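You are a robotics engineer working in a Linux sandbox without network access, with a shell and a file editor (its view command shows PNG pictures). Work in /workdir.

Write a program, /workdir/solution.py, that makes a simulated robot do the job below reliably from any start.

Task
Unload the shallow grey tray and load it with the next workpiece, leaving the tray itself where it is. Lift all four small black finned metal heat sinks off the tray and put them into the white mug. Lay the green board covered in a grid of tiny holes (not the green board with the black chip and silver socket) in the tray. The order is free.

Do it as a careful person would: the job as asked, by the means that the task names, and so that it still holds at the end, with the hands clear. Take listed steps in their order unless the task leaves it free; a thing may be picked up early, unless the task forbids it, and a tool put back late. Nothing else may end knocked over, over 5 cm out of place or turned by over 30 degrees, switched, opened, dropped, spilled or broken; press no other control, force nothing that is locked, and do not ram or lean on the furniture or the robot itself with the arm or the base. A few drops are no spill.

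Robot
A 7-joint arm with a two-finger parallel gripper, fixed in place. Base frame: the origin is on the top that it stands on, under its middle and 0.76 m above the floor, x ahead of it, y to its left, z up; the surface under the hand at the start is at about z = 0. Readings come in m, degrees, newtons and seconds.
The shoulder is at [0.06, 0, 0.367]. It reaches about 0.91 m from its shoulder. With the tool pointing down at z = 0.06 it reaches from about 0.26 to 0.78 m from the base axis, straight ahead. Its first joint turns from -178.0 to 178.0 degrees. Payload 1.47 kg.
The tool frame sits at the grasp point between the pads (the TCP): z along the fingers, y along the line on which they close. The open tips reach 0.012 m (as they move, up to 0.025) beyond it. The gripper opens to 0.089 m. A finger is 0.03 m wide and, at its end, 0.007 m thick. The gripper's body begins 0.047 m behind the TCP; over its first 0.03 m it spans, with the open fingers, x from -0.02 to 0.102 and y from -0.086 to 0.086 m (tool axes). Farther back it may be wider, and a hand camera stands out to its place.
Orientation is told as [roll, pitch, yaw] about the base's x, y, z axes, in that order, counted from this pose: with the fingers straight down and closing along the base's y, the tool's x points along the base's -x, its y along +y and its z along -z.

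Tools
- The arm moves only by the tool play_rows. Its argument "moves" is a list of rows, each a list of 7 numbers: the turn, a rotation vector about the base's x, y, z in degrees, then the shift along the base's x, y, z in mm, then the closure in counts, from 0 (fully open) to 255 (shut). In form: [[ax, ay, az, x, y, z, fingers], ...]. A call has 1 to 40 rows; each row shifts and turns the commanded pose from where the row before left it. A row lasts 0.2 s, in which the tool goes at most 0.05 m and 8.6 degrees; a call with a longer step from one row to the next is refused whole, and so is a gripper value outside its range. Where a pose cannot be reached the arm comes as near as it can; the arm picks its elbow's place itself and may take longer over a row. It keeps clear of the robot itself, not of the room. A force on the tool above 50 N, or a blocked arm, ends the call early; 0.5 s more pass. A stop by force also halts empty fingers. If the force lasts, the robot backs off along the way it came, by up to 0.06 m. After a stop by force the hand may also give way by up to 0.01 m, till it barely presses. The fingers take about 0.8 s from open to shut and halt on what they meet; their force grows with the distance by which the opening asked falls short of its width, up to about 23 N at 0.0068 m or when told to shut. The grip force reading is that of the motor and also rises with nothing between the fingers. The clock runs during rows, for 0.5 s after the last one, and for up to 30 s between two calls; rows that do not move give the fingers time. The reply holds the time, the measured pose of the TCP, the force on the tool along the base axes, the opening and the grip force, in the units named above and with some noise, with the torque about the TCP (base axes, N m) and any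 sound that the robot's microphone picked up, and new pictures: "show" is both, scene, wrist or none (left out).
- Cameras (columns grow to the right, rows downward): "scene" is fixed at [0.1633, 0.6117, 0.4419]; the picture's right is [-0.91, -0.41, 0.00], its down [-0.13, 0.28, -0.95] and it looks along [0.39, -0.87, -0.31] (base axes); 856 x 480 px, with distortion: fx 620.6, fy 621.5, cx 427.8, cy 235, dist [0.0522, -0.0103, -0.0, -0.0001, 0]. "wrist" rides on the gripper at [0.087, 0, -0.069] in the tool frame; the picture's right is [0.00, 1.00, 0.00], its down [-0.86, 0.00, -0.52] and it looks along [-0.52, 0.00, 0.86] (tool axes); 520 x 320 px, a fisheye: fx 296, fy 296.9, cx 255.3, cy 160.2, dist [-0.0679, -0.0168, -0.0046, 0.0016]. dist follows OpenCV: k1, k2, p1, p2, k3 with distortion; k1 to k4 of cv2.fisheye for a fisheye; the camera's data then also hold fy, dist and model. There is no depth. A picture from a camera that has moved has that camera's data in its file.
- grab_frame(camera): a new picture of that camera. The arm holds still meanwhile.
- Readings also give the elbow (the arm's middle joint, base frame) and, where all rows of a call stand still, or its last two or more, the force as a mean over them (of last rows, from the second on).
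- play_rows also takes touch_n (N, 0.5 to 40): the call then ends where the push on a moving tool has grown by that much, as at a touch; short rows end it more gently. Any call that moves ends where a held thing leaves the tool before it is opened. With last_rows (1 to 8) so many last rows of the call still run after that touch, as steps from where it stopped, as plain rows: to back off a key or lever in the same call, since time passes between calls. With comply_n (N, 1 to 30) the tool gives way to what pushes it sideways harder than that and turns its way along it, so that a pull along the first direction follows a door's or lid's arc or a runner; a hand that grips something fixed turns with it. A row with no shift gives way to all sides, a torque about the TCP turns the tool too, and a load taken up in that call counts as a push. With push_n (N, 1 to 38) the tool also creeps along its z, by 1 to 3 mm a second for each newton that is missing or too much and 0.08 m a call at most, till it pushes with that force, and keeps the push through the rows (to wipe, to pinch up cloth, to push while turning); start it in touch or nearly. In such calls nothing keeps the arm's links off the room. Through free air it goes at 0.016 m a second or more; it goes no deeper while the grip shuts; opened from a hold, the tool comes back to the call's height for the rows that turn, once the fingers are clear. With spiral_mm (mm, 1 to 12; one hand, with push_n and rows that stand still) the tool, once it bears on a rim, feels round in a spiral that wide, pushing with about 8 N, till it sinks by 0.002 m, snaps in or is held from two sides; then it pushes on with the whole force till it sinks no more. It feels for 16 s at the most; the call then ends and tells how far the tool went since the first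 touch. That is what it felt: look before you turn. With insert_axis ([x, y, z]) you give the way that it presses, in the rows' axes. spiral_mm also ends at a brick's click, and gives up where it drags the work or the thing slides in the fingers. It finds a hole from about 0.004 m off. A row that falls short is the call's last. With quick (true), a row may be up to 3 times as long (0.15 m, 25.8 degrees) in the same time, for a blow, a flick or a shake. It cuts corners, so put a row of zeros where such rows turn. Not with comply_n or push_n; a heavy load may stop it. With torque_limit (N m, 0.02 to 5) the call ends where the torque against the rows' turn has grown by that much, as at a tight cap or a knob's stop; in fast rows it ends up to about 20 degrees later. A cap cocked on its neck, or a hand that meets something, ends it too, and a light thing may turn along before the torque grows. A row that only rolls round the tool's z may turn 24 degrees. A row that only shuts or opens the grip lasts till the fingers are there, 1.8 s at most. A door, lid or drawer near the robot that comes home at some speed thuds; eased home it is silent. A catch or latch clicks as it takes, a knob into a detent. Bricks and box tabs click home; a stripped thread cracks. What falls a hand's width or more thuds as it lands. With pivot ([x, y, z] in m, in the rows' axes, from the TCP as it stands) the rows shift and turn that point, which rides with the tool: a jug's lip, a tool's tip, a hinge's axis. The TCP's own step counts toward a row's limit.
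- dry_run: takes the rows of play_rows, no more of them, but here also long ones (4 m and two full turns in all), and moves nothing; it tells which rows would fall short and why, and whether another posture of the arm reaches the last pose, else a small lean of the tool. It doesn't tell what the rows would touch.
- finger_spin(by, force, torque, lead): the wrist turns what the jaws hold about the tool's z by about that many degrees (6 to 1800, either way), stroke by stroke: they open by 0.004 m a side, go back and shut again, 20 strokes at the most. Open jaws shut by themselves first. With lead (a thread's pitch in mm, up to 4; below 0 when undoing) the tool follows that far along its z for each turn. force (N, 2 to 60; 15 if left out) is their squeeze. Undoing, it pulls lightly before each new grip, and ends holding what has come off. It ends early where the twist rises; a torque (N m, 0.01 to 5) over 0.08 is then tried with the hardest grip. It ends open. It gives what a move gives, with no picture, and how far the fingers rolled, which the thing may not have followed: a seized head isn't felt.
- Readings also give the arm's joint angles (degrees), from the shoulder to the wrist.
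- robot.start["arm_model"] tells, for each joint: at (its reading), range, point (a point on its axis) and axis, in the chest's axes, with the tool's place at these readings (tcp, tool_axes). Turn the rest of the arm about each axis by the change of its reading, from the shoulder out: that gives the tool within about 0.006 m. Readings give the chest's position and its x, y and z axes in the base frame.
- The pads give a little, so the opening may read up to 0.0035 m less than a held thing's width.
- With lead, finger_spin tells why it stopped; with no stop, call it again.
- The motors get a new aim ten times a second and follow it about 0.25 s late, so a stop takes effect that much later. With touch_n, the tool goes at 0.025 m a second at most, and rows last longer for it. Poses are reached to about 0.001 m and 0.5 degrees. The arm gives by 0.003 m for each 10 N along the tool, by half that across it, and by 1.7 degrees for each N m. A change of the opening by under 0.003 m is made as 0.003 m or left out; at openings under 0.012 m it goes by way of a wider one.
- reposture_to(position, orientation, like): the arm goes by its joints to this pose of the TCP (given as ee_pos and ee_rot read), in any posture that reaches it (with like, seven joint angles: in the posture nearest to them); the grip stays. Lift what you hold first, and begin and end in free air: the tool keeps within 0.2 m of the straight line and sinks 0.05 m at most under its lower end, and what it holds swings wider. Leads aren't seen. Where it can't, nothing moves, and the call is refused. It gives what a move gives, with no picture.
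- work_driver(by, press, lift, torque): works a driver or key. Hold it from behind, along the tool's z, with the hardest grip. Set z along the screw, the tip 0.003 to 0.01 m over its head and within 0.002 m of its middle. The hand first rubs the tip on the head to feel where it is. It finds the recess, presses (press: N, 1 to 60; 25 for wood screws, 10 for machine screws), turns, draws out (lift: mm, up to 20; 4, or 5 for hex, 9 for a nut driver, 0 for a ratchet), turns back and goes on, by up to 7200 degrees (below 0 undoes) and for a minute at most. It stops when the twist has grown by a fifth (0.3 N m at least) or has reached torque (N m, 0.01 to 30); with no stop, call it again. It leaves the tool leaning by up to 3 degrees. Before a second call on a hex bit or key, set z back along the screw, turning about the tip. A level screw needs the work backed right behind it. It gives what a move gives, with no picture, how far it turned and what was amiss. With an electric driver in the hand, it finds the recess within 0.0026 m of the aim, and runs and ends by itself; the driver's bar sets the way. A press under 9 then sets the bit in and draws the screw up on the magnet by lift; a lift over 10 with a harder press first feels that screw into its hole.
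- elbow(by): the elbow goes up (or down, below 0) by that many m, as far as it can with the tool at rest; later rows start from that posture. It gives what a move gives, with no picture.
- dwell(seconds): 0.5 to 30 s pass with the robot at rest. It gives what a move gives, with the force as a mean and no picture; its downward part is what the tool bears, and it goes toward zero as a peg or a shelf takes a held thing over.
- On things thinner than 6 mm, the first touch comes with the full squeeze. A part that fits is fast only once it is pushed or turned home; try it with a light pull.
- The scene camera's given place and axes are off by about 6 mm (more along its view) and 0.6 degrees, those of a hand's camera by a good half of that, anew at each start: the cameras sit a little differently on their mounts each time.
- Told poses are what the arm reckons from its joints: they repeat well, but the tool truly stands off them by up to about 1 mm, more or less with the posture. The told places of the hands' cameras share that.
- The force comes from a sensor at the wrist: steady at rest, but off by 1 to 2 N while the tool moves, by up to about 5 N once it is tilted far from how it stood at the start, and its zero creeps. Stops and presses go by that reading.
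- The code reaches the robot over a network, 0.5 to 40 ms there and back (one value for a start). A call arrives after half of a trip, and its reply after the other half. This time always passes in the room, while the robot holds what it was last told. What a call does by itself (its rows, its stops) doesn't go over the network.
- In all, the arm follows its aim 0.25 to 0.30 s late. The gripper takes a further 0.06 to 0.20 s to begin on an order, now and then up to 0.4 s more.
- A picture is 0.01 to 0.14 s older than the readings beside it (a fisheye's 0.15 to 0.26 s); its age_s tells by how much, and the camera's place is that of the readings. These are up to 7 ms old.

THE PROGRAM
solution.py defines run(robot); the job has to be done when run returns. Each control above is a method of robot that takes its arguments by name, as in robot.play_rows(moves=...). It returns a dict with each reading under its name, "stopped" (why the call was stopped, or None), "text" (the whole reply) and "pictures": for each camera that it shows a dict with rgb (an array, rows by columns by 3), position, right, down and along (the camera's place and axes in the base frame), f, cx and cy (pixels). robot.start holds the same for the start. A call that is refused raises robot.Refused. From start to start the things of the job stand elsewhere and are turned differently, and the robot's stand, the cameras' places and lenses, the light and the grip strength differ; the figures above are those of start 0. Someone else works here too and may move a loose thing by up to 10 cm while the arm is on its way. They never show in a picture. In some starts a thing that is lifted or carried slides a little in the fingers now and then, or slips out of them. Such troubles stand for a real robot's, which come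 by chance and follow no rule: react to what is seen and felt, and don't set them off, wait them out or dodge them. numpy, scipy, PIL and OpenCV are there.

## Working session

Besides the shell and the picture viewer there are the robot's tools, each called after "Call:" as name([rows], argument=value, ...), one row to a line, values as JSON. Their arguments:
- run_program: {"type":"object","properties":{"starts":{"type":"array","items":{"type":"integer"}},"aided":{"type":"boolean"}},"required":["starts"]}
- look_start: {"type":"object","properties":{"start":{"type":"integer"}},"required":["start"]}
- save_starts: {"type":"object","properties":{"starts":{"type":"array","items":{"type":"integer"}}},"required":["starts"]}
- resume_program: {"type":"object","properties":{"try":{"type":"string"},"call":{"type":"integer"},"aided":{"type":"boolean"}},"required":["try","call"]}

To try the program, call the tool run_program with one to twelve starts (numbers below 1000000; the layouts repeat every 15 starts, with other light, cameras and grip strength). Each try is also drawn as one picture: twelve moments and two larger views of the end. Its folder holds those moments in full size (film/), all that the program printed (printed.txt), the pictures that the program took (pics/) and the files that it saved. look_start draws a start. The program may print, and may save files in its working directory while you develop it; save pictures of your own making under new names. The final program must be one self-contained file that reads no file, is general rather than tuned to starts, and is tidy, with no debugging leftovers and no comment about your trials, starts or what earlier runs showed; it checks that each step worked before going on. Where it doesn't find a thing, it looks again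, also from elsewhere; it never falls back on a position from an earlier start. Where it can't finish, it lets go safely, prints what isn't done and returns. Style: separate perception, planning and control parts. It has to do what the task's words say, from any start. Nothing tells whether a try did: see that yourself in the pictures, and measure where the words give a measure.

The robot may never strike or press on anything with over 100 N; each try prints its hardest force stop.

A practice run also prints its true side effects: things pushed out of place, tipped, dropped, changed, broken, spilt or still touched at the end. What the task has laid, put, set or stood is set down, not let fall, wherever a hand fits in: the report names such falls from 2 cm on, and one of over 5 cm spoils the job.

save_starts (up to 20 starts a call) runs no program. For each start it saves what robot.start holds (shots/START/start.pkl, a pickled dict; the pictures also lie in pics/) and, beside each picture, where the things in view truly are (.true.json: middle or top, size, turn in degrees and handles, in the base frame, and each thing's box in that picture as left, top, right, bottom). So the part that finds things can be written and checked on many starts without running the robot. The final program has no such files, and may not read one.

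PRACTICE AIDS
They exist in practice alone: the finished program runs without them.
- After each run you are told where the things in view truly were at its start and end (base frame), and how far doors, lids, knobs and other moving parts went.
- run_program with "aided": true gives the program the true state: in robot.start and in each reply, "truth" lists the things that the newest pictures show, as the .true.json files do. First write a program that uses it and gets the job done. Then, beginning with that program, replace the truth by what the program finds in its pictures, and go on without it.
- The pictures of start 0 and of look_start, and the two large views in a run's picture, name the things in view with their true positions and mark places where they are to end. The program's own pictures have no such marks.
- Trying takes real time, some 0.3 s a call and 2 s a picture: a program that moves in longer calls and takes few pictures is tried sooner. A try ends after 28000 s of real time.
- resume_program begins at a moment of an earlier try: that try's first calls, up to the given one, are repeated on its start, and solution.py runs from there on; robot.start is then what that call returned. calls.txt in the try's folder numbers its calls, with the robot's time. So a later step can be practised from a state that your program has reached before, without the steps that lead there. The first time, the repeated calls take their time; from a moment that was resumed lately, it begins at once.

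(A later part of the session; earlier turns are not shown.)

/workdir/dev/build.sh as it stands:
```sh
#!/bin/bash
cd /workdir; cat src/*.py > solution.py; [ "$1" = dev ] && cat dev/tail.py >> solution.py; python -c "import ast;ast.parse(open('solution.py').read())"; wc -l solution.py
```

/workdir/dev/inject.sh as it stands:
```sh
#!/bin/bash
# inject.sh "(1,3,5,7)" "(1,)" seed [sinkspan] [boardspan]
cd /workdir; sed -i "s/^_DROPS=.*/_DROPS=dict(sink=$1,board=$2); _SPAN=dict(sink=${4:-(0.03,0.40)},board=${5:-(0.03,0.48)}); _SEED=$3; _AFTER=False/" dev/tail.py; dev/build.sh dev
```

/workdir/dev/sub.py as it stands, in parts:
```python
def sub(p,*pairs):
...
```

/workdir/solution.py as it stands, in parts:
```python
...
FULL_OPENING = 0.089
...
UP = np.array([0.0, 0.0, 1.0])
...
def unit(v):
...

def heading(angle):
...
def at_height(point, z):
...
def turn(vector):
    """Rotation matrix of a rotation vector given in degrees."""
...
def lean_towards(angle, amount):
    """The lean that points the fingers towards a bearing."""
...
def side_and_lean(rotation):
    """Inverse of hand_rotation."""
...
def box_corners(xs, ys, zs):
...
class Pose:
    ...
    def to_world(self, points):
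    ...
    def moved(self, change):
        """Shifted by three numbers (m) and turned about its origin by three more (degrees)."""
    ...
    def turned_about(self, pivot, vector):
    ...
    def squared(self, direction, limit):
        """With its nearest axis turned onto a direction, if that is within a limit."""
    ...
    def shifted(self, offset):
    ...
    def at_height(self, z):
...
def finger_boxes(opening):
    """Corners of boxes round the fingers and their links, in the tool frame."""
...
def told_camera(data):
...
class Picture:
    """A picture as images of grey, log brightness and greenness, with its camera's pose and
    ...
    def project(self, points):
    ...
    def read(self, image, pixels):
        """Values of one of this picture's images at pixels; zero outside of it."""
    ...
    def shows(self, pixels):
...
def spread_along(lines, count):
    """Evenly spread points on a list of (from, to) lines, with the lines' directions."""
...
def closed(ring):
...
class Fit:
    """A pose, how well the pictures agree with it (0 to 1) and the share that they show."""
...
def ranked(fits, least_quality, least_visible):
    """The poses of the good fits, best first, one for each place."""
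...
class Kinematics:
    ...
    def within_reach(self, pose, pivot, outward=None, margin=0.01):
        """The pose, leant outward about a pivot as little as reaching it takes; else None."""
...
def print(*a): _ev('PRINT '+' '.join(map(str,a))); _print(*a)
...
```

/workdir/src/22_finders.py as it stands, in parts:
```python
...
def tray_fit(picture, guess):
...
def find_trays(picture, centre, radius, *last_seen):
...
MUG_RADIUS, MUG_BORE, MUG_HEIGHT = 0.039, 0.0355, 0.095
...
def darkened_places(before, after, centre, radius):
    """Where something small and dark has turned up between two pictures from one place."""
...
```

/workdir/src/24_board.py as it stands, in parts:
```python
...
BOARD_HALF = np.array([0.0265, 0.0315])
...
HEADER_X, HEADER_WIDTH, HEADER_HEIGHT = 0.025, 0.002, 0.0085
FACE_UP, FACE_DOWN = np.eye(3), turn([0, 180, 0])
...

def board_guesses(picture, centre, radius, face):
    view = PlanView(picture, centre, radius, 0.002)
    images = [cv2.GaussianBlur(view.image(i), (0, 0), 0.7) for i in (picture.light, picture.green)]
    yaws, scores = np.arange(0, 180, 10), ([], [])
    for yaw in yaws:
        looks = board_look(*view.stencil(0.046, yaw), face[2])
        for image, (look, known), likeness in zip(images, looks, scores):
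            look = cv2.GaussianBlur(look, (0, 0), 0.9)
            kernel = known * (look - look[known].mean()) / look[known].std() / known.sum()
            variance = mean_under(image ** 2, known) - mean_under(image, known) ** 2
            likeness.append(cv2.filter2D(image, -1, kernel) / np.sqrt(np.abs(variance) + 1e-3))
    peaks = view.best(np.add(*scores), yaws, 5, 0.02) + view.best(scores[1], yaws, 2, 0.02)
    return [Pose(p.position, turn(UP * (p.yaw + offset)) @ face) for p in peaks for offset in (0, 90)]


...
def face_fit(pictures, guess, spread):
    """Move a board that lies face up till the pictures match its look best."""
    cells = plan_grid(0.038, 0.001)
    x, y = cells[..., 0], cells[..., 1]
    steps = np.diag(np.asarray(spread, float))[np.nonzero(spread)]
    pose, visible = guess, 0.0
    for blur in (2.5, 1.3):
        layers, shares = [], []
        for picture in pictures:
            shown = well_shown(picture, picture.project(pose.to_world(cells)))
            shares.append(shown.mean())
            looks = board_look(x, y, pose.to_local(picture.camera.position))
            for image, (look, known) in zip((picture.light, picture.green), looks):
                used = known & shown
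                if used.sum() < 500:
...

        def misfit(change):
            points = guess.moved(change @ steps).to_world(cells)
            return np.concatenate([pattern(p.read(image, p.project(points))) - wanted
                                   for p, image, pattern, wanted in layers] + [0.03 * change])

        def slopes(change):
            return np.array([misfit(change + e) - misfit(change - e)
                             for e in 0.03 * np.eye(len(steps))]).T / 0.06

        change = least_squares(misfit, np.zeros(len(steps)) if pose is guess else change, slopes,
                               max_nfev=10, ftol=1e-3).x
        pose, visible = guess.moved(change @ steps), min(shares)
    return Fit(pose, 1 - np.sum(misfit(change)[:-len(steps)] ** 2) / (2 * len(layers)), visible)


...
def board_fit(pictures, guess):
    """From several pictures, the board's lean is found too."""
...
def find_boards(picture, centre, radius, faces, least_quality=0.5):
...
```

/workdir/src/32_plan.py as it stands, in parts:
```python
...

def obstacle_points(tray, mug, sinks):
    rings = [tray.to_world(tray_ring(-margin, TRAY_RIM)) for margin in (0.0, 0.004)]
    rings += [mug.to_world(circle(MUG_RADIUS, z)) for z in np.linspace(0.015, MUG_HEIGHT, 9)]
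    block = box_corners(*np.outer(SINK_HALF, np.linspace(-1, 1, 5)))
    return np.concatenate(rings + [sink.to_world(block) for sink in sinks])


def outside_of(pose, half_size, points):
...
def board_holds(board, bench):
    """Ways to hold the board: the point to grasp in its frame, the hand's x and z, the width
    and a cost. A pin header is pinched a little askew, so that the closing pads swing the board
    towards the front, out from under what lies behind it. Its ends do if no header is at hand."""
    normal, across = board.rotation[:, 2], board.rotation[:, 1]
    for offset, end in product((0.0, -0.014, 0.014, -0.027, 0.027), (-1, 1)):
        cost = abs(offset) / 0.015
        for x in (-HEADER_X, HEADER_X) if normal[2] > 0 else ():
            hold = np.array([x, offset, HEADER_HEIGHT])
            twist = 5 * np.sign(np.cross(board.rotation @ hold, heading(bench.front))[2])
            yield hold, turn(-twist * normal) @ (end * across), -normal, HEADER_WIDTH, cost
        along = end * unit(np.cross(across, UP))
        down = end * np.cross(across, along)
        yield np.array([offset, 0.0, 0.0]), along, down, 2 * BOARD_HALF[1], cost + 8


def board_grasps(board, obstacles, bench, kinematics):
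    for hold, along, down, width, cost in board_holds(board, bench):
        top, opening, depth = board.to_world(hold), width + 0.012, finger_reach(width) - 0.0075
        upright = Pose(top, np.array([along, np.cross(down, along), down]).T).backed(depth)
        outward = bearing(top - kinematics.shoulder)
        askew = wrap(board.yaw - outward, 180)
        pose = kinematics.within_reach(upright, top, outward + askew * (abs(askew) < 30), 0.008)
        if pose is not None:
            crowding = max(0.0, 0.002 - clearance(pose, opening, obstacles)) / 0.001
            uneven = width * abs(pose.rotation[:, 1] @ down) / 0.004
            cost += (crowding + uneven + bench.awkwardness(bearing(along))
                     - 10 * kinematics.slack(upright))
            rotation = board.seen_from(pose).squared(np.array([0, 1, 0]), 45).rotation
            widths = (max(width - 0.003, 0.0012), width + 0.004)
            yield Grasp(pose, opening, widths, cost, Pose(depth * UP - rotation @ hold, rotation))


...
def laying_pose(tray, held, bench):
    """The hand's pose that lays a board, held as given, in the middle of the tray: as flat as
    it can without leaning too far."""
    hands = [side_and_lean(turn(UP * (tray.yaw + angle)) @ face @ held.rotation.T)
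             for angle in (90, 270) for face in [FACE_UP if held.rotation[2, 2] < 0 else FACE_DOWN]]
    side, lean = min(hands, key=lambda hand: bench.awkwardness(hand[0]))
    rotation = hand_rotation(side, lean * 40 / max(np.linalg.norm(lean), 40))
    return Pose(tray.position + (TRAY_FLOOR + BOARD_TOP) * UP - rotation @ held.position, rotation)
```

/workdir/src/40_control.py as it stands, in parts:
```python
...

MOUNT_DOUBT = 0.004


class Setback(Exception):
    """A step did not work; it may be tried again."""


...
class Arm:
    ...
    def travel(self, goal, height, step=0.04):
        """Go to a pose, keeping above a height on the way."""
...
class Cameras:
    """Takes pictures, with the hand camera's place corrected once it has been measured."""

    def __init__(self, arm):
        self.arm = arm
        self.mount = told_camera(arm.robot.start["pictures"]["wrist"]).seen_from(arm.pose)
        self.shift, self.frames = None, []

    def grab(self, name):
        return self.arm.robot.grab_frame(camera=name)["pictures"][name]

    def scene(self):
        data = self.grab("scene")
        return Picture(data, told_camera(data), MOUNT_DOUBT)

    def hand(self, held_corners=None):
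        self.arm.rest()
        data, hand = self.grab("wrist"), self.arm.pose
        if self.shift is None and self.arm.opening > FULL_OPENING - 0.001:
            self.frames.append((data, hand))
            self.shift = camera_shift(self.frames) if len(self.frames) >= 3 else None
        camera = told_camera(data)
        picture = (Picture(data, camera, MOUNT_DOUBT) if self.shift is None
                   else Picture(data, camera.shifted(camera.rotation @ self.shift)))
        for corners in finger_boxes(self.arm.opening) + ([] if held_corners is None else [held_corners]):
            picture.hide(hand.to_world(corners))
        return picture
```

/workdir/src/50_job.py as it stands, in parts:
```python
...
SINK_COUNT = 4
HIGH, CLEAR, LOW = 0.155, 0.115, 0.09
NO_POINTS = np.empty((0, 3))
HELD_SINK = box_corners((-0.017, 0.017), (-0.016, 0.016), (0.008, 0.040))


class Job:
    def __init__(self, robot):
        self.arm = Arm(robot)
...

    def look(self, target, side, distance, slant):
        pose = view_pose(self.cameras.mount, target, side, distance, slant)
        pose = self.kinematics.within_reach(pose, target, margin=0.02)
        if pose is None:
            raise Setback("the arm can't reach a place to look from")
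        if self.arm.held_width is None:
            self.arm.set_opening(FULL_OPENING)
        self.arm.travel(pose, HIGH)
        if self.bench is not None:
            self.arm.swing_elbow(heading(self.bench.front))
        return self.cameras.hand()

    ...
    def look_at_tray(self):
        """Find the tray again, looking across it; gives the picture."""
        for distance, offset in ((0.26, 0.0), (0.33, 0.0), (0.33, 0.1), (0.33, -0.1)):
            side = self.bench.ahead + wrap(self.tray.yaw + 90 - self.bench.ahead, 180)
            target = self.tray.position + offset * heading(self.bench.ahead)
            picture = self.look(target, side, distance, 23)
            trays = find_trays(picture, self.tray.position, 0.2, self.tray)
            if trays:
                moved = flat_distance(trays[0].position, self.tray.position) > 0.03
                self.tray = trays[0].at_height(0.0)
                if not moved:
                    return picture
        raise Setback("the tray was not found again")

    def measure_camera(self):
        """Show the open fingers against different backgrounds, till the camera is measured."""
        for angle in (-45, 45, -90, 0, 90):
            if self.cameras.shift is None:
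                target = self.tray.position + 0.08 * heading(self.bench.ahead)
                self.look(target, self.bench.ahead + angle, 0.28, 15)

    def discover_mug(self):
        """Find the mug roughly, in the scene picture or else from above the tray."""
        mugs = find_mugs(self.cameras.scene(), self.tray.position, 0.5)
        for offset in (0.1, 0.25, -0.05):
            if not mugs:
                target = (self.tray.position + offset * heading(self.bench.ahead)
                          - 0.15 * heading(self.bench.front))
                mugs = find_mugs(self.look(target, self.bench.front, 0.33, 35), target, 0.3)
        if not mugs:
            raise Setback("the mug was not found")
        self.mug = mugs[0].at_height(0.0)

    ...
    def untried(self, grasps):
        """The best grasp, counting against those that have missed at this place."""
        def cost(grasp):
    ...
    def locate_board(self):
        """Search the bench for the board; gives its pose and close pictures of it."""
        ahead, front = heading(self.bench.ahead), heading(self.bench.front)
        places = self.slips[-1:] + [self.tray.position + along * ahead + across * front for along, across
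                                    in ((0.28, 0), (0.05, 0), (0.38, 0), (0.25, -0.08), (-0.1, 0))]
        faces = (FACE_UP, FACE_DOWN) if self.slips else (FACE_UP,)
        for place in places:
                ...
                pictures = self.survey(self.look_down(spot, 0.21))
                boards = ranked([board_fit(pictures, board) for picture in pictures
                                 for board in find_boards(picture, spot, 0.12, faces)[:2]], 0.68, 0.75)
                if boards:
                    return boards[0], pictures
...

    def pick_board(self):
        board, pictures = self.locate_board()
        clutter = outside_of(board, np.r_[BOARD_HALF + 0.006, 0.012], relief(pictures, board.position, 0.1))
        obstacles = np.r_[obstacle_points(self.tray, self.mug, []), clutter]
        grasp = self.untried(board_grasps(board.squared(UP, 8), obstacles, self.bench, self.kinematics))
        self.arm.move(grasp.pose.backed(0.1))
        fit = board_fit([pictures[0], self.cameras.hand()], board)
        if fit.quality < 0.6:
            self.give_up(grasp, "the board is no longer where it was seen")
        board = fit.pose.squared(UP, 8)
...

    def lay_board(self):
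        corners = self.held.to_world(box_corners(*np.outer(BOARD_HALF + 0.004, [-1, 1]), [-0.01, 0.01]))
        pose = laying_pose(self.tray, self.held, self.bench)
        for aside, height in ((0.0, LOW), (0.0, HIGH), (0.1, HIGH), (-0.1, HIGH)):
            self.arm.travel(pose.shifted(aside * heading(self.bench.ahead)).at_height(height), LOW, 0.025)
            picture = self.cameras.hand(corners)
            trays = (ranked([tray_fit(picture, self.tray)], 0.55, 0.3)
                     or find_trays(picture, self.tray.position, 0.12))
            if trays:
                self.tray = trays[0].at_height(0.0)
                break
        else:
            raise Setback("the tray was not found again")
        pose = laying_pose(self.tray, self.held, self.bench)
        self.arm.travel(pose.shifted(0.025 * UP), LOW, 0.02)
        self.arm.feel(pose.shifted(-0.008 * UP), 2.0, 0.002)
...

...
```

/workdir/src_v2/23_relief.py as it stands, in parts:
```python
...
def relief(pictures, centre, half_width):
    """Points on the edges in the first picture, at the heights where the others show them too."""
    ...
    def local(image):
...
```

```bash
cd /workdir && cp -r src src_v3 && awk 'length>100 {print FILENAME": "FNR": "length": "$0}' src/*.py
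```

```text
src/22_finders.py: 136: 101:     return spread_along(np.r_[closed(body[::-1]), bore[bore[:, 0, :2] @ unit(eye[:2]) > 0.012]], 140)
src/23_relief.py: 22: 101:         return 2 * shared / (variance + local(other ** 2) - mean ** 2 + 2e-4) * picture.shows(pixels)
src/23_relief.py: 24: 105:     scores = np.array([sum(likeness(p, z) for p in pictures[1:]) for z in heights]) / (len(pictures) - 1)
src/24_board.py: 46: 102:     return [Pose(p.position, turn(UP * (p.yaw + offset)) @ face) for p in peaks for offset in (0, 90)]
src/24_board.py: 118: 104:     aside = np.cross(fit.pose.position - board.position, unit(board.position - picture.camera.position))
src/32_plan.py: 76: 101:             pose = kinematics.within_reach(pose.turned_about(pivot, lean_towards(side, lean)), pivot)
src/40_control.py: 97: 104:         closure = int(np.clip(round(255 * (1 - width / 0.0895)), 0, 255)) if width < FULL_OPENING else 0
src/40_control.py: 149: 105:         for corners in finger_boxes(self.arm.opening) + ([] if held_corners is None else [held_corners]):
src/50_job.py: 147: 104:         places = darkened_places(self.first_picture, picture, at_height(self.tray.position, 0.015), 0.3)
src/50_job.py: 163: 104:             obstacles = np.r_[obstacle_points(self.tray, self.mug, [s for s in sinks if s is not sink]),
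src/50_job.py: 179: 105:         pose = self.kinematics.within_reach(pose, at_height(self.mug.position, MUG_HEIGHT), margin=0.005)
src/50_job.py: 234: 105:         places = self.slips[-1:] + [self.tray.position + along * ahead + across * front for along, across
src/50_job.py: 243: 103:                                  for board in find_boards(picture, spot, 0.12, faces)[:2]], 0.68, 0.75)
src/50_job.py: 250: 108:         clutter = outside_of(board, np.r_[BOARD_HALF + 0.006, 0.012], relief(pictures, board.position, 0.1))
src/50_job.py: 252: 104:         grasp = self.untried(board_grasps(board.squared(UP, 8), obstacles, self.bench, self.kinematics))
src/50_job.py: 267: 104:         corners = self.held.to_world(box_corners(*np.outer(BOARD_HALF + 0.004, [-1, 1]), [-0.01, 0.01]))
src/50_job.py: 270: 106:             self.arm.travel(pose.shifted(aside * heading(self.bench.ahead)).at_height(height), LOW, 0.025)
```

```bash
cd /workdir && cat > /tmp/e.py <<'EOF'
import sys; sys.path.insert(0,'dev')
from sub import sub
sub('src/22_finders.py',
'''    return spread_along(np.r_[closed(body[::-1]), bore[bore[:, 0, :2] @ unit(eye[:2]) > 0.012]], 140)
''','''    near_side = bore[bore[:, 0, :2] @ unit(eye[:2]) > 0.012]
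    return spread_along(np.r_[closed(body[::-1]), near_side], 140)
''')
sub('src/23_relief.py',
'''        return 2 * shared / (variance + local(other ** 2) - mean ** 2 + 2e-4) * picture.shows(pixels)

    scores = np.array([sum(likeness(p, z) for p in pictures[1:]) for z in heights]) / (len(pictures) - 1)
''','''        total = variance + local(other ** 2) - mean ** 2 + 2e-4
        return 2 * shared / total * picture.shows(pixels)

    scores = np.array([np.mean([likeness(p, z) for p in pictures[1:]], axis=0) for z in heights])
''')
sub('src/24_board.py',
'''    return [Pose(p.position, turn(UP * (p.yaw + offset)) @ face) for p in peaks for offset in (0, 90)]
''','''    return [Pose(peak.position, turn(UP * (peak.yaw + offset)) @ face)
            for peak in peaks for offset in (0, 90)]
''',
'''    aside = np.cross(fit.pose.position - board.position, unit(board.position - picture.camera.position))
    return fit.visible > 0.5 and (fit.quality < 0.5 or np.linalg.norm(aside) > 0.006)
''','''    sight = unit(board.position - picture.camera.position)
    aside = np.linalg.norm(np.cross(fit.pose.position - board.position, sight))
    return fit.visible > 0.5 and (fit.quality < 0.5 or aside > 0.006)
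''',
'''def board_guesses(picture, centre, radius, face):
''','''def board_guesses(picture, centre, radius, face):
    """Places where the picture correlates with the board's look."""
''',
'''    pose, visible = guess, 0.0
''','''    pose, change = guess, np.zeros(len(steps))
''',
'''        def misfit(change):
            points = guess.moved(change @ steps).to_world(cells)
            return np.concatenate([pattern(p.read(image, p.project(points))) - wanted
                                   for p, image, pattern, wanted in layers] + [0.03 * change])

        def slopes(change):
            return np.array([misfit(change + e) - misfit(change - e)
                             for e in 0.03 * np.eye(len(steps))]).T / 0.06

        change = least_squares(misfit, np.zeros(len(steps)) if pose is guess else change, slopes,
                               max_nfev=10, ftol=1e-3).x
        pose, visible = guess.moved(change @ steps), min(shares)
    return Fit(pose, 1 - np.sum(misfit(change)[:-len(steps)] ** 2) / (2 * len(layers)), visible)
''','''        def misfit(trial):
            points = guess.moved(trial @ steps).to_world(cells)
            return np.concatenate([pattern(p.read(image, p.project(points))) - wanted
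                                   for p, image, pattern, wanted in layers] + [0.03 * trial])

        def slopes(trial):
            return np.array([misfit(trial + e) - misfit(trial - e)
                             for e in 0.03 * np.eye(len(steps))]).T / 0.06

        change = least_squares(misfit, change, slopes, max_nfev=10, ftol=1e-3).x
        pose = guess.moved(change @ steps)
    likeness = 1 - np.sum(misfit(change)[:-len(steps)] ** 2) / (2 * len(layers))
    return Fit(pose, likeness, min(shares))
'''.replace('trial','amounts').replace("+ [0.03 * amounts])","+ [0.03 * amounts])"))
sub('src/32_plan.py',
'''            pose = kinematics.within_reach(pose.turned_about(pivot, lean_towards(side, lean)), pivot)
''','''            pose = pose.turned_about(pivot, lean_towards(side, lean))
            pose = kinematics.within_reach(pose, pivot)
''',
'''    and a cost. A pin header is pinched a little askew, so that the closing pads swing the board
    towards the front, out from under what lies behind it. Its ends do if no header is at hand."""
''','''    and a cost. A pin header, by choice the nearer one, is pinched a little askew, so that the
    closing pads swing the board towards the front, out from under what lies behind it. The
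    board's ends do if no header is at hand."""
''',
'''            twist = 5 * np.sign(np.cross(board.rotation @ hold, heading(bench.front))[2])
            yield hold, turn(-twist * normal) @ (end * across), -normal, HEADER_WIDTH, cost
''','''            lever = board.rotation @ hold
            twist = 5 * np.sign(np.cross(lever, heading(bench.front))[2])
            along = turn(-twist * normal) @ (end * across)
            farther = x * board.rotation[:, 0] @ heading(bench.ahead)
            yield hold, along, -normal, HEADER_WIDTH, cost + 40 * farther
''',
'''def board_grasps(board, obstacles, bench, kinematics):
''','''def board_grasps(board, obstacles, bench, kinematics):
    """The holds that the arm reaches. The closing pads square the board up in the hand."""
''',
'''    hands = [side_and_lean(turn(UP * (tray.yaw + angle)) @ face @ held.rotation.T)
             for angle in (90, 270) for face in [FACE_UP if held.rotation[2, 2] < 0 else FACE_DOWN]]
''','''    face = FACE_UP if held.rotation[2, 2] < 0 else FACE_DOWN
    hands = [side_and_lean(turn(UP * (tray.yaw + angle)) @ face @ held.rotation.T)
             for angle in (90, 270)]
''',
'''def obstacle_points(tray, mug, sinks):
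''','''def obstacle_points(tray, mug, sinks):
    """Points on the tray's rim, the mug and the given heat sinks."""
''')
sub('src/40_control.py',
'''MOUNT_DOUBT = 0.004


class Setback''','''class Setback''',
'''        closure = int(np.clip(round(255 * (1 - width / 0.0895)), 0, 255)) if width < FULL_OPENING else 0
''','''        closure = int(round(255 * (1 - width / 0.0895))) if width < FULL_OPENING else 0
''',
'''    """Takes pictures, with the hand camera's place corrected once it has been measured."""

''','''    """Takes pictures, with the hand camera's place corrected once it has been measured."""

    MOUNT_DOUBT = 0.004

''',
'''        return Picture(data, told_camera(data), MOUNT_DOUBT)

    def hand(self, held_corners=None):
''','''        return Picture(data, told_camera(data), self.MOUNT_DOUBT)

    def hand(self, *held_boxes):
        """A picture from the hand at rest, with the fingers and what they hold left out."""
''',
'''(Picture(data, camera, MOUNT_DOUBT) if''','''(Picture(data, camera, self.MOUNT_DOUBT) if''',
'''        for corners in finger_boxes(self.arm.opening) + ([] if held_corners is None else [held_corners]):
''','''        for corners in (*finger_boxes(self.arm.opening), *held_boxes):
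''')
sub('src/50_job.py',
'''HIGH, CLEAR, LOW = 0.155, 0.115, 0.09
NO_POINTS = np.empty((0, 3))
HELD_SINK = box_corners((-0.017, 0.017), (-0.016, 0.016), (0.008, 0.040))


class Job:
    def __init__''','''HIGH, CLEAR, LOW = 0.155, 0.115, 0.09  # TCP heights: over the mug, out of the way, over flat things
NO_POINTS = np.empty((0, 3))
HELD_SINK = box_corners((-0.017, 0.017), (-0.016, 0.016), (0.008, 0.040))
HELD_BOARD = box_corners(*np.outer(BOARD_HALF + 0.004, [-1, 1]), [-0.01, 0.01])
BENCH_SWEEP = ((0.28, 0.0), (0.05, 0.0), (0.38, 0.0), (0.25, -0.08), (-0.1, 0.0))


class Job:
    """The steps of the job: each looks, plans, moves and checks what came of it."""

    def __init__''',
'''    def look(self, target, side, distance, slant):
''','''    def beside_tray(self, ahead, front):
        return (self.tray.position + ahead * heading(self.bench.ahead)
                + front * heading(self.bench.front))

    def look(self, target, side, distance, slant):
''',
'''            target = self.tray.position + offset * heading(self.bench.ahead)
            picture = self.look(target, side, distance, 23)
''','''            picture = self.look(self.beside_tray(offset, 0.0), side, distance, 23)
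''',
'''                target = self.tray.position + 0.08 * heading(self.bench.ahead)
                self.look(target, self.bench.ahead + angle, 0.28, 15)
''','''                self.look(self.beside_tray(0.08, 0.0), self.bench.ahead + angle, 0.28, 15)
''',
'''                target = (self.tray.position + offset * heading(self.bench.ahead)
                          - 0.15 * heading(self.bench.front))
''','''                target = self.beside_tray(offset, -0.15)
''',
'''        places = darkened_places(self.first_picture, picture, at_height(self.tray.position, 0.015), 0.3)
''','''        centre = at_height(self.tray.position, 0.015)
        places = darkened_places(self.first_picture, picture, centre, 0.3)
''',
'''            obstacles = np.r_[obstacle_points(self.tray, self.mug, [s for s in sinks if s is not sink]),
''','''            others = [other for other in sinks if other is not sink]
            obstacles = np.r_[obstacle_points(self.tray, self.mug, others),
''',
'''        pose = self.kinematics.within_reach(pose, at_height(self.mug.position, MUG_HEIGHT), margin=0.005)
''','''        mouth = at_height(self.mug.position, MUG_HEIGHT)
        pose = self.kinematics.within_reach(pose, mouth, margin=0.005)
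''',
'''        ahead, front = heading(self.bench.ahead), heading(self.bench.front)
        places = self.slips[-1:] + [self.tray.position + along * ahead + across * front for along, across
                                    in ((0.28, 0), (0.05, 0), (0.38, 0), (0.25, -0.08), (-0.1, 0))]
''','''        places = self.slips[-1:] + [self.beside_tray(*offsets) for offsets in BENCH_SWEEP]
''',
'''                boards = ranked([board_fit(pictures, board) for picture in pictures
                                 for board in find_boards(picture, spot, 0.12, faces)[:2]], 0.68, 0.75)
''','''                fits = [board_fit(pictures, board) for picture in pictures
                        for board in find_boards(picture, spot, 0.12, faces)[:2]]
                boards = ranked(fits, 0.68, 0.75)
''',
'''    def pick_board(self):
        board, pictures = self.locate_board()
        clutter = outside_of(board, np.r_[BOARD_HALF + 0.006, 0.012], relief(pictures, board.position, 0.1))
        obstacles = np.r_[obstacle_points(self.tray, self.mug, []), clutter]
        grasp = self.untried(board_grasps(board.squared(UP, 8), obstacles, self.bench, self.kinematics))
''','''    def pick_board(self):
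        """Take the board, looking at it twice more on the way down."""
        board, pictures = self.locate_board()
        clutter = relief(pictures, board.position, 0.1)
        obstacles = np.r_[obstacle_points(self.tray, self.mug, []),
                          outside_of(board, np.r_[BOARD_HALF + 0.006, 0.012], clutter)]
        level = board.squared(UP, 8)
        grasp = self.untried(board_grasps(level, obstacles, self.bench, self.kinematics))
''',
'''    def lay_board(self):
        corners = self.held.to_world(box_corners(*np.outer(BOARD_HALF + 0.004, [-1, 1]), [-0.01, 0.01]))
        pose = laying_pose(self.tray, self.held, self.bench)
        for aside, height in ((0.0, LOW), (0.0, HIGH), (0.1, HIGH), (-0.1, HIGH)):
            self.arm.travel(pose.shifted(aside * heading(self.bench.ahead)).at_height(height), LOW, 0.025)
            picture = self.cameras.hand(corners)
            trays = (ranked([tray_fit(picture, self.tray)], 0.55, 0.3)
                     or find_trays(picture, self.tray.position, 0.12))
            if trays:
                self.tray = trays[0].at_height(0.0)
                break
        else:
            raise Setback("the tray was not found again")
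        pose = laying_pose(self.tray, self.held, self.bench)
''','''    def aim_at_tray(self):
        """Carry the board over the tray and see where that stands now."""
        pose = laying_pose(self.tray, self.held, self.bench)
        for aside, height in ((0.0, LOW), (0.0, HIGH), (0.1, HIGH), (-0.1, HIGH)):
            view = pose.shifted(aside * heading(self.bench.ahead)).at_height(height)
            self.arm.travel(view, LOW, 0.025)
            picture = self.cameras.hand(self.held.to_world(HELD_BOARD))
            trays = (ranked([tray_fit(picture, self.tray)], 0.55, 0.3)
                     or find_trays(picture, self.tray.position, 0.12))
            if trays:
                self.tray = trays[0].at_height(0.0)
                return
        raise Setback("the tray was not found again")

    def lay_board(self):
        """Lower the board till it touches the tray's floor, and let go."""
        self.aim_at_tray()
        pose = laying_pose(self.tray, self.held, self.bench)
''')
EOF
python /tmp/e.py && awk 'length>100 {print FILENAME": "FNR": "length": "$0}' src/*.py; python /tmp/p.py 017_start63 015_start45 015_start24 016_start60; dev/build.sh
python - <<'EOF'
import ast,re
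s=open('/workdir/solution.py').read(); t=ast.parse(s)
names=set()
for n in ast.walk(t):
    if isinstance(n,(ast.FunctionDef,ast.ClassDef)): names.add(n.name)
    if isinstance(n,ast.Name) and isinstance(n.ctx,ast.Store): names.add(n.id)
    if isinstance(n,ast.Attribute) and isinstance(n.ctx,ast.Store): names.add(n.attr)
    if isinstance(n,ast.alias): names.add(n.asname or n.name)
print([n for n in names if len(re.findall(r'\b'+n+r'\b',s))<2])
EOF
```

```text
017_start63 [(1.0, [-25, 14], 4), (1.6, [-25, 0], 1), (1.9, [-25, 27], 4), (2.3, [-25, 14], 4), (2.6, [-25, -14], 0), (2.7, [25, 0], 2)]
015_start45 [(4.4, [-25, 0], -3), (5.5, [-25, 0], -3), (6.5, [-25, 27], -3), (6.8, [25, 0], -3), (7.6, [-25, 27], -3), (7.6, [25, 14], -3)]
015_start24 [(0.1, [-25, 0], 3), (1.1, [-25, 14], 3), (1.4, [-25, 0], 3), (1.9, [-25, 27], 3), (2.3, [-25, 14], 3), (2.8, [-25, -14], 0)]
016_start60 [(0.4, [-25, -14], 2), (1.5, [-25, -14], 2), (2.9, [-25, 0], -2), (4.0, [-25, 0], -2), (4.7, [-25, 27], -2), (5.6, [-25, -27], -2)]
1501 solution.py
[]
```

```bash
cd /workdir && dev/inject.sh "()" "()" 0 && grep -n "^_DROPS" solution.py
```

```text
1575 solution.py
1506:_DROPS=dict(sink=(),board=()); _SPAN=dict(sink=(0.03,0.40),board=(0.03,0.48)); _SEED=0; _AFTER=False
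```

Call:
run_program(starts=[63,105,68,70], aided=true)

```text
start 63: the program ran to its end; ended at 224 s after 151 calls; force stops 0; side effects: none; picture: runs/018_start63/film.png
truly, at the start (base frame, m): heat sink middle [0.309, 0.37, 0.012], turned -135.0 degrees; mug middle [0.611, 0.231, 0.048], turned 15.0 degrees; heat sink middle [0.334, 0.345, 0.012], turned -135.0 degrees; heat sink middle [0.359, 0.32, 0.012], turned -135.0 degrees; heat sink middle [0.384, 0.295, 0.012], turned -135.0 degrees; perforated prototyping board middle [0.614, 0.585, 0.013], turned -126.0 degrees; grey battery tray top [0.346, 0.332, 0.003], turned -45.0 degrees; laptop lid middle [0.523, -0.038, 0.138], turned to 106.0 degrees (shut 0.0, open 125.0); black laptop middle [0.419, 0.077, 0.011], turned -89.0 degrees; enter key middle [0.337, -0.013, 0.022], slid to -0.0 (shut 0.0, open 0.002); laptop power button middle [0.384, -0.082, 0.022], slid to -0.0 (shut 0.0, open 0.002)
truly, at the end (base frame, m): mug middle [0.611, 0.231, 0.048], turned 15.0 degrees; heat sink middle [0.593, 0.226, 0.063], turned -131.0 degrees; perforated prototyping board middle [0.345, 0.332, 0.011], turned -135.0 degrees; grey battery tray top [0.346, 0.332, 0.003], turned -45.0 degrees; grey battery tray middle [0.346, 0.332, 0.006], turned -45.0 degrees; battery holder bag middle [0.496, 0.319, 0.008], turned 58.0 degrees; white mini breadboard middle [0.485, 0.424, 0.006], turned -132.0 degrees; buzzer bag middle [0.456, 0.472, 0.006], turned -42.0 degrees; blue case latch middle [0.449, 0.52, 0.036], turned to 24.0 degrees (shut 0.0, open 168.0); clear parts case middle [0.493, 0.473, 0.019], turned -128.0 degrees; tilt sensor bag middle [0.504, 0.499, 0.004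], turned 131.0 degrees; jumper wire bag middle [0.569, 0.43, 0.023], turned -128.0 degrees; push button bag middle [0.504, 0.53, 0.006], turned -6.0 degrees; usb lead bag middle [0.593, 0.413, 0.027], turned -128.0 degrees; parts case lid middle [0.592, 0.407, 0.015], turned to 191.4 degrees (shut 0.0, open 194.0); micro servo bag middle [0.594, 0.448, 0.032], turned -46.0 degrees
truly, parts that move: laptop lid turns from 0 (shut) to 125 (open) degrees: 106 at the start, 106 to 106 on the way, 106 at the end; enter key slides from 0 (shut) to 2 (open) mm: -0 at the start, -0 to -0 on the way, -0 at the end; laptop power button slides from 0 (shut) to 2 (open) mm: -0 at the start, -0 to -0 on the way, -0 at the end; blue case latch turns from 0 (shut) to 168 (open) degrees: 24 at the start, 24 to 24 on the way, 24 at the end; parts case lid turns from 0 (shut) to 194 (open) degrees: 191.4 at the start, 191.4 to 191.4 on the way, 191.4 at the end; brown box flap turns from 0 (shut) to 150 (open) degrees: -0 at the start, -0 to -0 on the way, -0 at the end

start 105: the program ran to its end; ended at 221 s after 147 calls; force stops 0; side effects: none; picture: runs/018_start105/film.png
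truly, at the start (base frame, m): heat sink middle [0.43, 0.043, 0.012], turned 180.0 degrees; mug middle [0.545, -0.269, 0.048], turned -30.0 degrees; heat sink middle [0.43, 0.008, 0.012], turned 180.0 degrees; heat sink middle [0.43, -0.028, 0.012], turned 180.0 degrees; heat sink middle [0.438, -0.069, 0.012], turned 176.0 degrees; perforated prototyping board middle [0.797, -0.021, 0.013], turned -172.0 degrees; grey battery tray top [0.43, -0.01, 0.003], turned -90.0 degrees; grey battery tray middle [0.43, -0.01, 0.006], turned -90.0 degrees; blue case latch middle [0.635, 0.05, 0.036], turned to 24.0 degrees (shut 0.0, open 168.0); buzzer bag middle [0.606, 0.011, 0.006], turned -87.0 degrees; white mini breadboard middle [0.593, -0.043, 0.006], turned -177.0 degrees
truly, at the end (base frame, m): mug middle [0.545, -0.269, 0.048], turned -30.0 degrees; heat sink middle [0.528, -0.256, 0.063], turned 179.0 degrees; perforated prototyping board middle [0.429, -0.01, 0.011], turned -180.0 degrees; grey battery tray top [0.429, -0.01, 0.003], turned -90.0 degrees; grey battery tray middle [0.429, -0.01, 0.006], turned -90.0 degrees; battery holder bag middle [0.526, -0.125, 0.008], turned 13.0 degrees; white mini breadboard middle [0.593, -0.043, 0.006], turned -177.0 degrees; buzzer bag middle [0.606, 0.011, 0.006], turned -87.0 degrees; blue case latch middle [0.635, 0.05, 0.036], turned to 24.0 degrees (shut 0.0, open 168.0); clear parts case middle [0.633, -0.014, 0.019], turned -173.0 degrees; jumper wire bag middle [0.656, -0.098, 0.023], turned -173.0 degrees; tilt sensor bag middle [0.659, -0.004, 0.004], turned 86.0 degrees; usb lead bag middle [0.662, -0.127, 0.027], turned -173.0 degrees; push button bag middle [0.682, 0.018, 0.006], turned -51.0 degrees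; parts case lid middle [0.656, -0.131, 0.015], turned to 191.4 degrees (shut 0.0, open 194.0); micro servo bag middle [0.687, -0.103, 0.032], turned -91.0 degrees
truly, parts that move: blue case latch turns from 0 (shut) to 168 (open) degrees: 24 at the start, 24 to 24 on the way, 24 at the end; parts case lid turns from 0 (shut) to 194 (open) degrees: 191.4 at the start, 191.4 to 191.4 on the way, 191.4 at the end; brown box flap turns from 0 (shut) to 150 (open) degrees: -0 at the start, -0 to -0 on the way, -0 at the end

start 68: the program ran to its end; ended at 228 s after 151 calls; force stops 0; side effects: none; picture: runs/018_start68/film.png
truly, at the start (base frame, m): heat sink middle [0.53, 0.043, 0.012], turned 180.0 degrees; mug middle [0.645, -0.269, 0.048], turned -30.0 degrees; heat sink middle [0.53, 0.008, 0.012], turned 180.0 degrees; heat sink middle [0.53, -0.028, 0.012], turned 180.0 degrees; heat sink middle [0.53, -0.063, 0.012], turned 180.0 degrees; perforated prototyping board middle [0.897, -0.021, 0.013], turned -172.0 degrees; grey battery tray top [0.53, -0.01, 0.003], turned -90.0 degrees; grey battery tray middle [0.53, -0.01, 0.006], turned -90.0 degrees
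truly, at the end (base frame, m): mug middle [0.645, -0.268, 0.048], turned -29.0 degrees; heat sink middle [0.628, -0.257, 0.063], turned 179.0 degrees; perforated prototyping board middle [0.528, -0.008, 0.011], turned -180.0 degrees; grey battery tray top [0.529, -0.01, 0.003], turned -90.0 degrees; grey battery tray middle [0.529, -0.01, 0.006], turned -90.0 degrees; battery holder bag middle [0.626, -0.125, 0.008], turned 13.0 degrees; white mini breadboard middle [0.693, -0.043, 0.006], turned -177.0 degrees; buzzer bag middle [0.706, 0.01, 0.006], turned -87.0 degrees; blue case latch middle [0.735, 0.05, 0.036], turned to 24.0 degrees (shut 0.0, open 168.0); clear parts case middle [0.733, -0.014, 0.019], turned -173.0 degrees; tilt sensor bag middle [0.759, -0.004, 0.004], turned 86.0 degrees; jumper wire bag middle [0.756, -0.098, 0.023], turned -173.0 degrees; push button bag middle [0.782, 0.018, 0.006], turned -51.0 degrees; usb lead bag middle [0.762, -0.128, 0.027], turned -173.0 degrees; parts case lid middle [0.756, -0.131, 0.015], turned to 191.4 degrees (shut 0.0, open 194.0); micro servo bag middle [0.787, -0.103, 0.032], turned -91.0 degrees
truly, parts that move: blue case latch turns from 0 (shut) to 168 (open) degrees: 24 at the start, 24 to 24 on the way, 24 at the end; parts case lid turns from 0 (shut) to 194 (open) degrees: 191.4 at the start, 191.4 to 191.4 on the way, 191.4 at the end; brown box flap turns from 0 (shut) to 150 (open) degrees: -0 at the start, -0 to -0 on the way, -0 at the end

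start 70: the program ran to its end; ended at 216 s after 147 calls; force stops 0; side effects: none; picture: runs/018_start70/film.png
truly, at the start (base frame, m): heat sink middle [0.53, 0.043, 0.012], turned -180.0 degrees; mug middle [0.646, -0.269, 0.048], turned -30.0 degrees; heat sink middle [0.53, 0.008, 0.012], turned -180.0 degrees; heat sink middle [0.53, -0.028, 0.012], turned -180.0 degrees; heat sink middle [0.53, -0.063, 0.012], turned -180.0 degrees; perforated prototyping board middle [0.897, -0.02, 0.013], turned -171.0 degrees; grey battery tray top [0.53, -0.01, 0.003], turned -90.0 degrees; blue case latch middle [0.735, 0.051, 0.036], turned to 24.0 degrees (shut 0.0, open 168.0); white mini breadboard middle [0.693, -0.042, 0.006], turned -177.0 degrees; jumper wire bag middle [0.756, -0.098, 0.023], turned -173.0 degrees; clear parts case middle [0.733, -0.014, 0.019], turned -173.0 degrees; micro servo bag middle [0.787, -0.103, 0.032], turned -91.0 degrees; buzzer bag middle [0.706, 0.011, 0.006], turned -87.0 degrees; usb lead bag middle [0.762, -0.127, 0.027], turned -173.0 degrees; battery holder bag middle [0.626, -0.125, 0.008], turned 13.0 degrees; parts case lid middle [0.756, -0.13, 0.015], turned to 191.4 degrees (shut 0.0, open 194.0)
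truly, at the end (base frame, m): mug middle [0.645, -0.268, 0.048], turned -29.0 degrees; heat sink middle [0.628, -0.261, 0.063], turned 179.0 degrees; perforated prototyping board middle [0.528, -0.014, 0.011], turned 180.0 degrees; grey battery tray top [0.529, -0.01, 0.003], turned -90.0 degrees; grey battery tray middle [0.529, -0.01, 0.006], turned -90.0 degrees; battery holder bag middle [0.626, -0.125, 0.008], turned 13.0 degrees; white mini breadboard middle [0.693, -0.042, 0.006], turned -177.0 degrees; buzzer bag middle [0.706, 0.011, 0.006], turned -87.0 degrees; blue case latch middle [0.735, 0.051, 0.036], turned to 24.0 degrees (shut 0.0, open 168.0); clear parts case middle [0.733, -0.014, 0.019], turned -173.0 degrees; jumper wire bag middle [0.756, -0.098, 0.023], turned -173.0 degrees; tilt sensor bag middle [0.759, -0.004, 0.004], turned 86.0 degrees; usb lead bag middle [0.762, -0.127, 0.027], turned -173.0 degrees; push button bag middle [0.782, 0.018, 0.006], turned -51.0 degrees; parts case lid middle [0.756, -0.13, 0.015], turned to 191.4 degrees (shut 0.0, open 194.0); 220 ohm resistor bag middle [0.706, -0.2, 0.02], turned -131.0 degrees
truly, parts that move: blue case latch turns from 0 (shut) to 168 (open) degrees: 24 at the start, 24 to 24 on the way, 24 at the end; parts case lid turns from 0 (shut) to 194 (open) degrees: 191.4 at the start, 191.4 to 191.4 on the way, 191.4 at the end; brown box flap turns from 0 (shut) to 150 (open) degrees: -0 at the start, -0 to -0 on the way, -0 at the end
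```

```bash
cd /workdir && cat runs/018_start*/printed.txt; dev/build.sh; tail -25 solution.py; grep -n "#" solution.py | grep -v "# ---" 
```

```text
1501 solution.py
            return
        with suppress(Setback):
            self.arm.travel(self.refuge.at_height(LOW), HIGH, 0.025)
        with suppress(Setback):
            self.arm.feel(self.arm.pose.at_height(self.refuge.position[2] - 0.005), 2.0)
        self.arm.set_opening(self.arm.opening + 0.008)
        self.get_clear()

    def report(self):
        if self.sinks_in_mug < SINK_COUNT:
            print(f"Not done: only {self.sinks_in_mug} heat sinks are known to be in the mug.")
        if self.laid_board is None:
            print("Not done: the perforated board is not in the tray.")
        elif self.laid_board.rotation[2, 2] < 0:
            print("The perforated board is in the tray, but it lies face down.")


def run(robot):
    job = Job(robot)
    job.repeat(job.prepare, 3)
    if job.mug is not None:
        job.repeat(job.unload_one, 18)
    if job.tray_empty:
        job.repeat(job.load_board, 8)
    job.report()
19:# Geometry
149:# Perception: pictures
247:# Perception: fitting shapes to the edges in pictures
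347:# Perception: the hand camera's mount
375:# Perception: searching a picture as if seen from above
423:# Perception: the tray (its origin is the middle of its underside, x is along its length)
471:# Perception: the mug (its origin is the middle of its foot)
517:# Perception: the heat sinks (the origin is in the middle; they may rest on any face)
605:# Perception: whatever else lies about
638:# Perception: the perforated board (origin in the middle of its top face, pin headers along y)
778:# Planning: the arm's reach and posture
842:# Planning: views and grasps
991:# Control
1144:# The job
1148:HIGH, CLEAR, LOW = 0.155, 0.115, 0.09  # TCP heights: over the mug, out of the way, over flat things
1167:    # Looking
1250:    # Grasping
1283:    # The heat sinks
1379:    # The board
1450:    # Keeping at it
```

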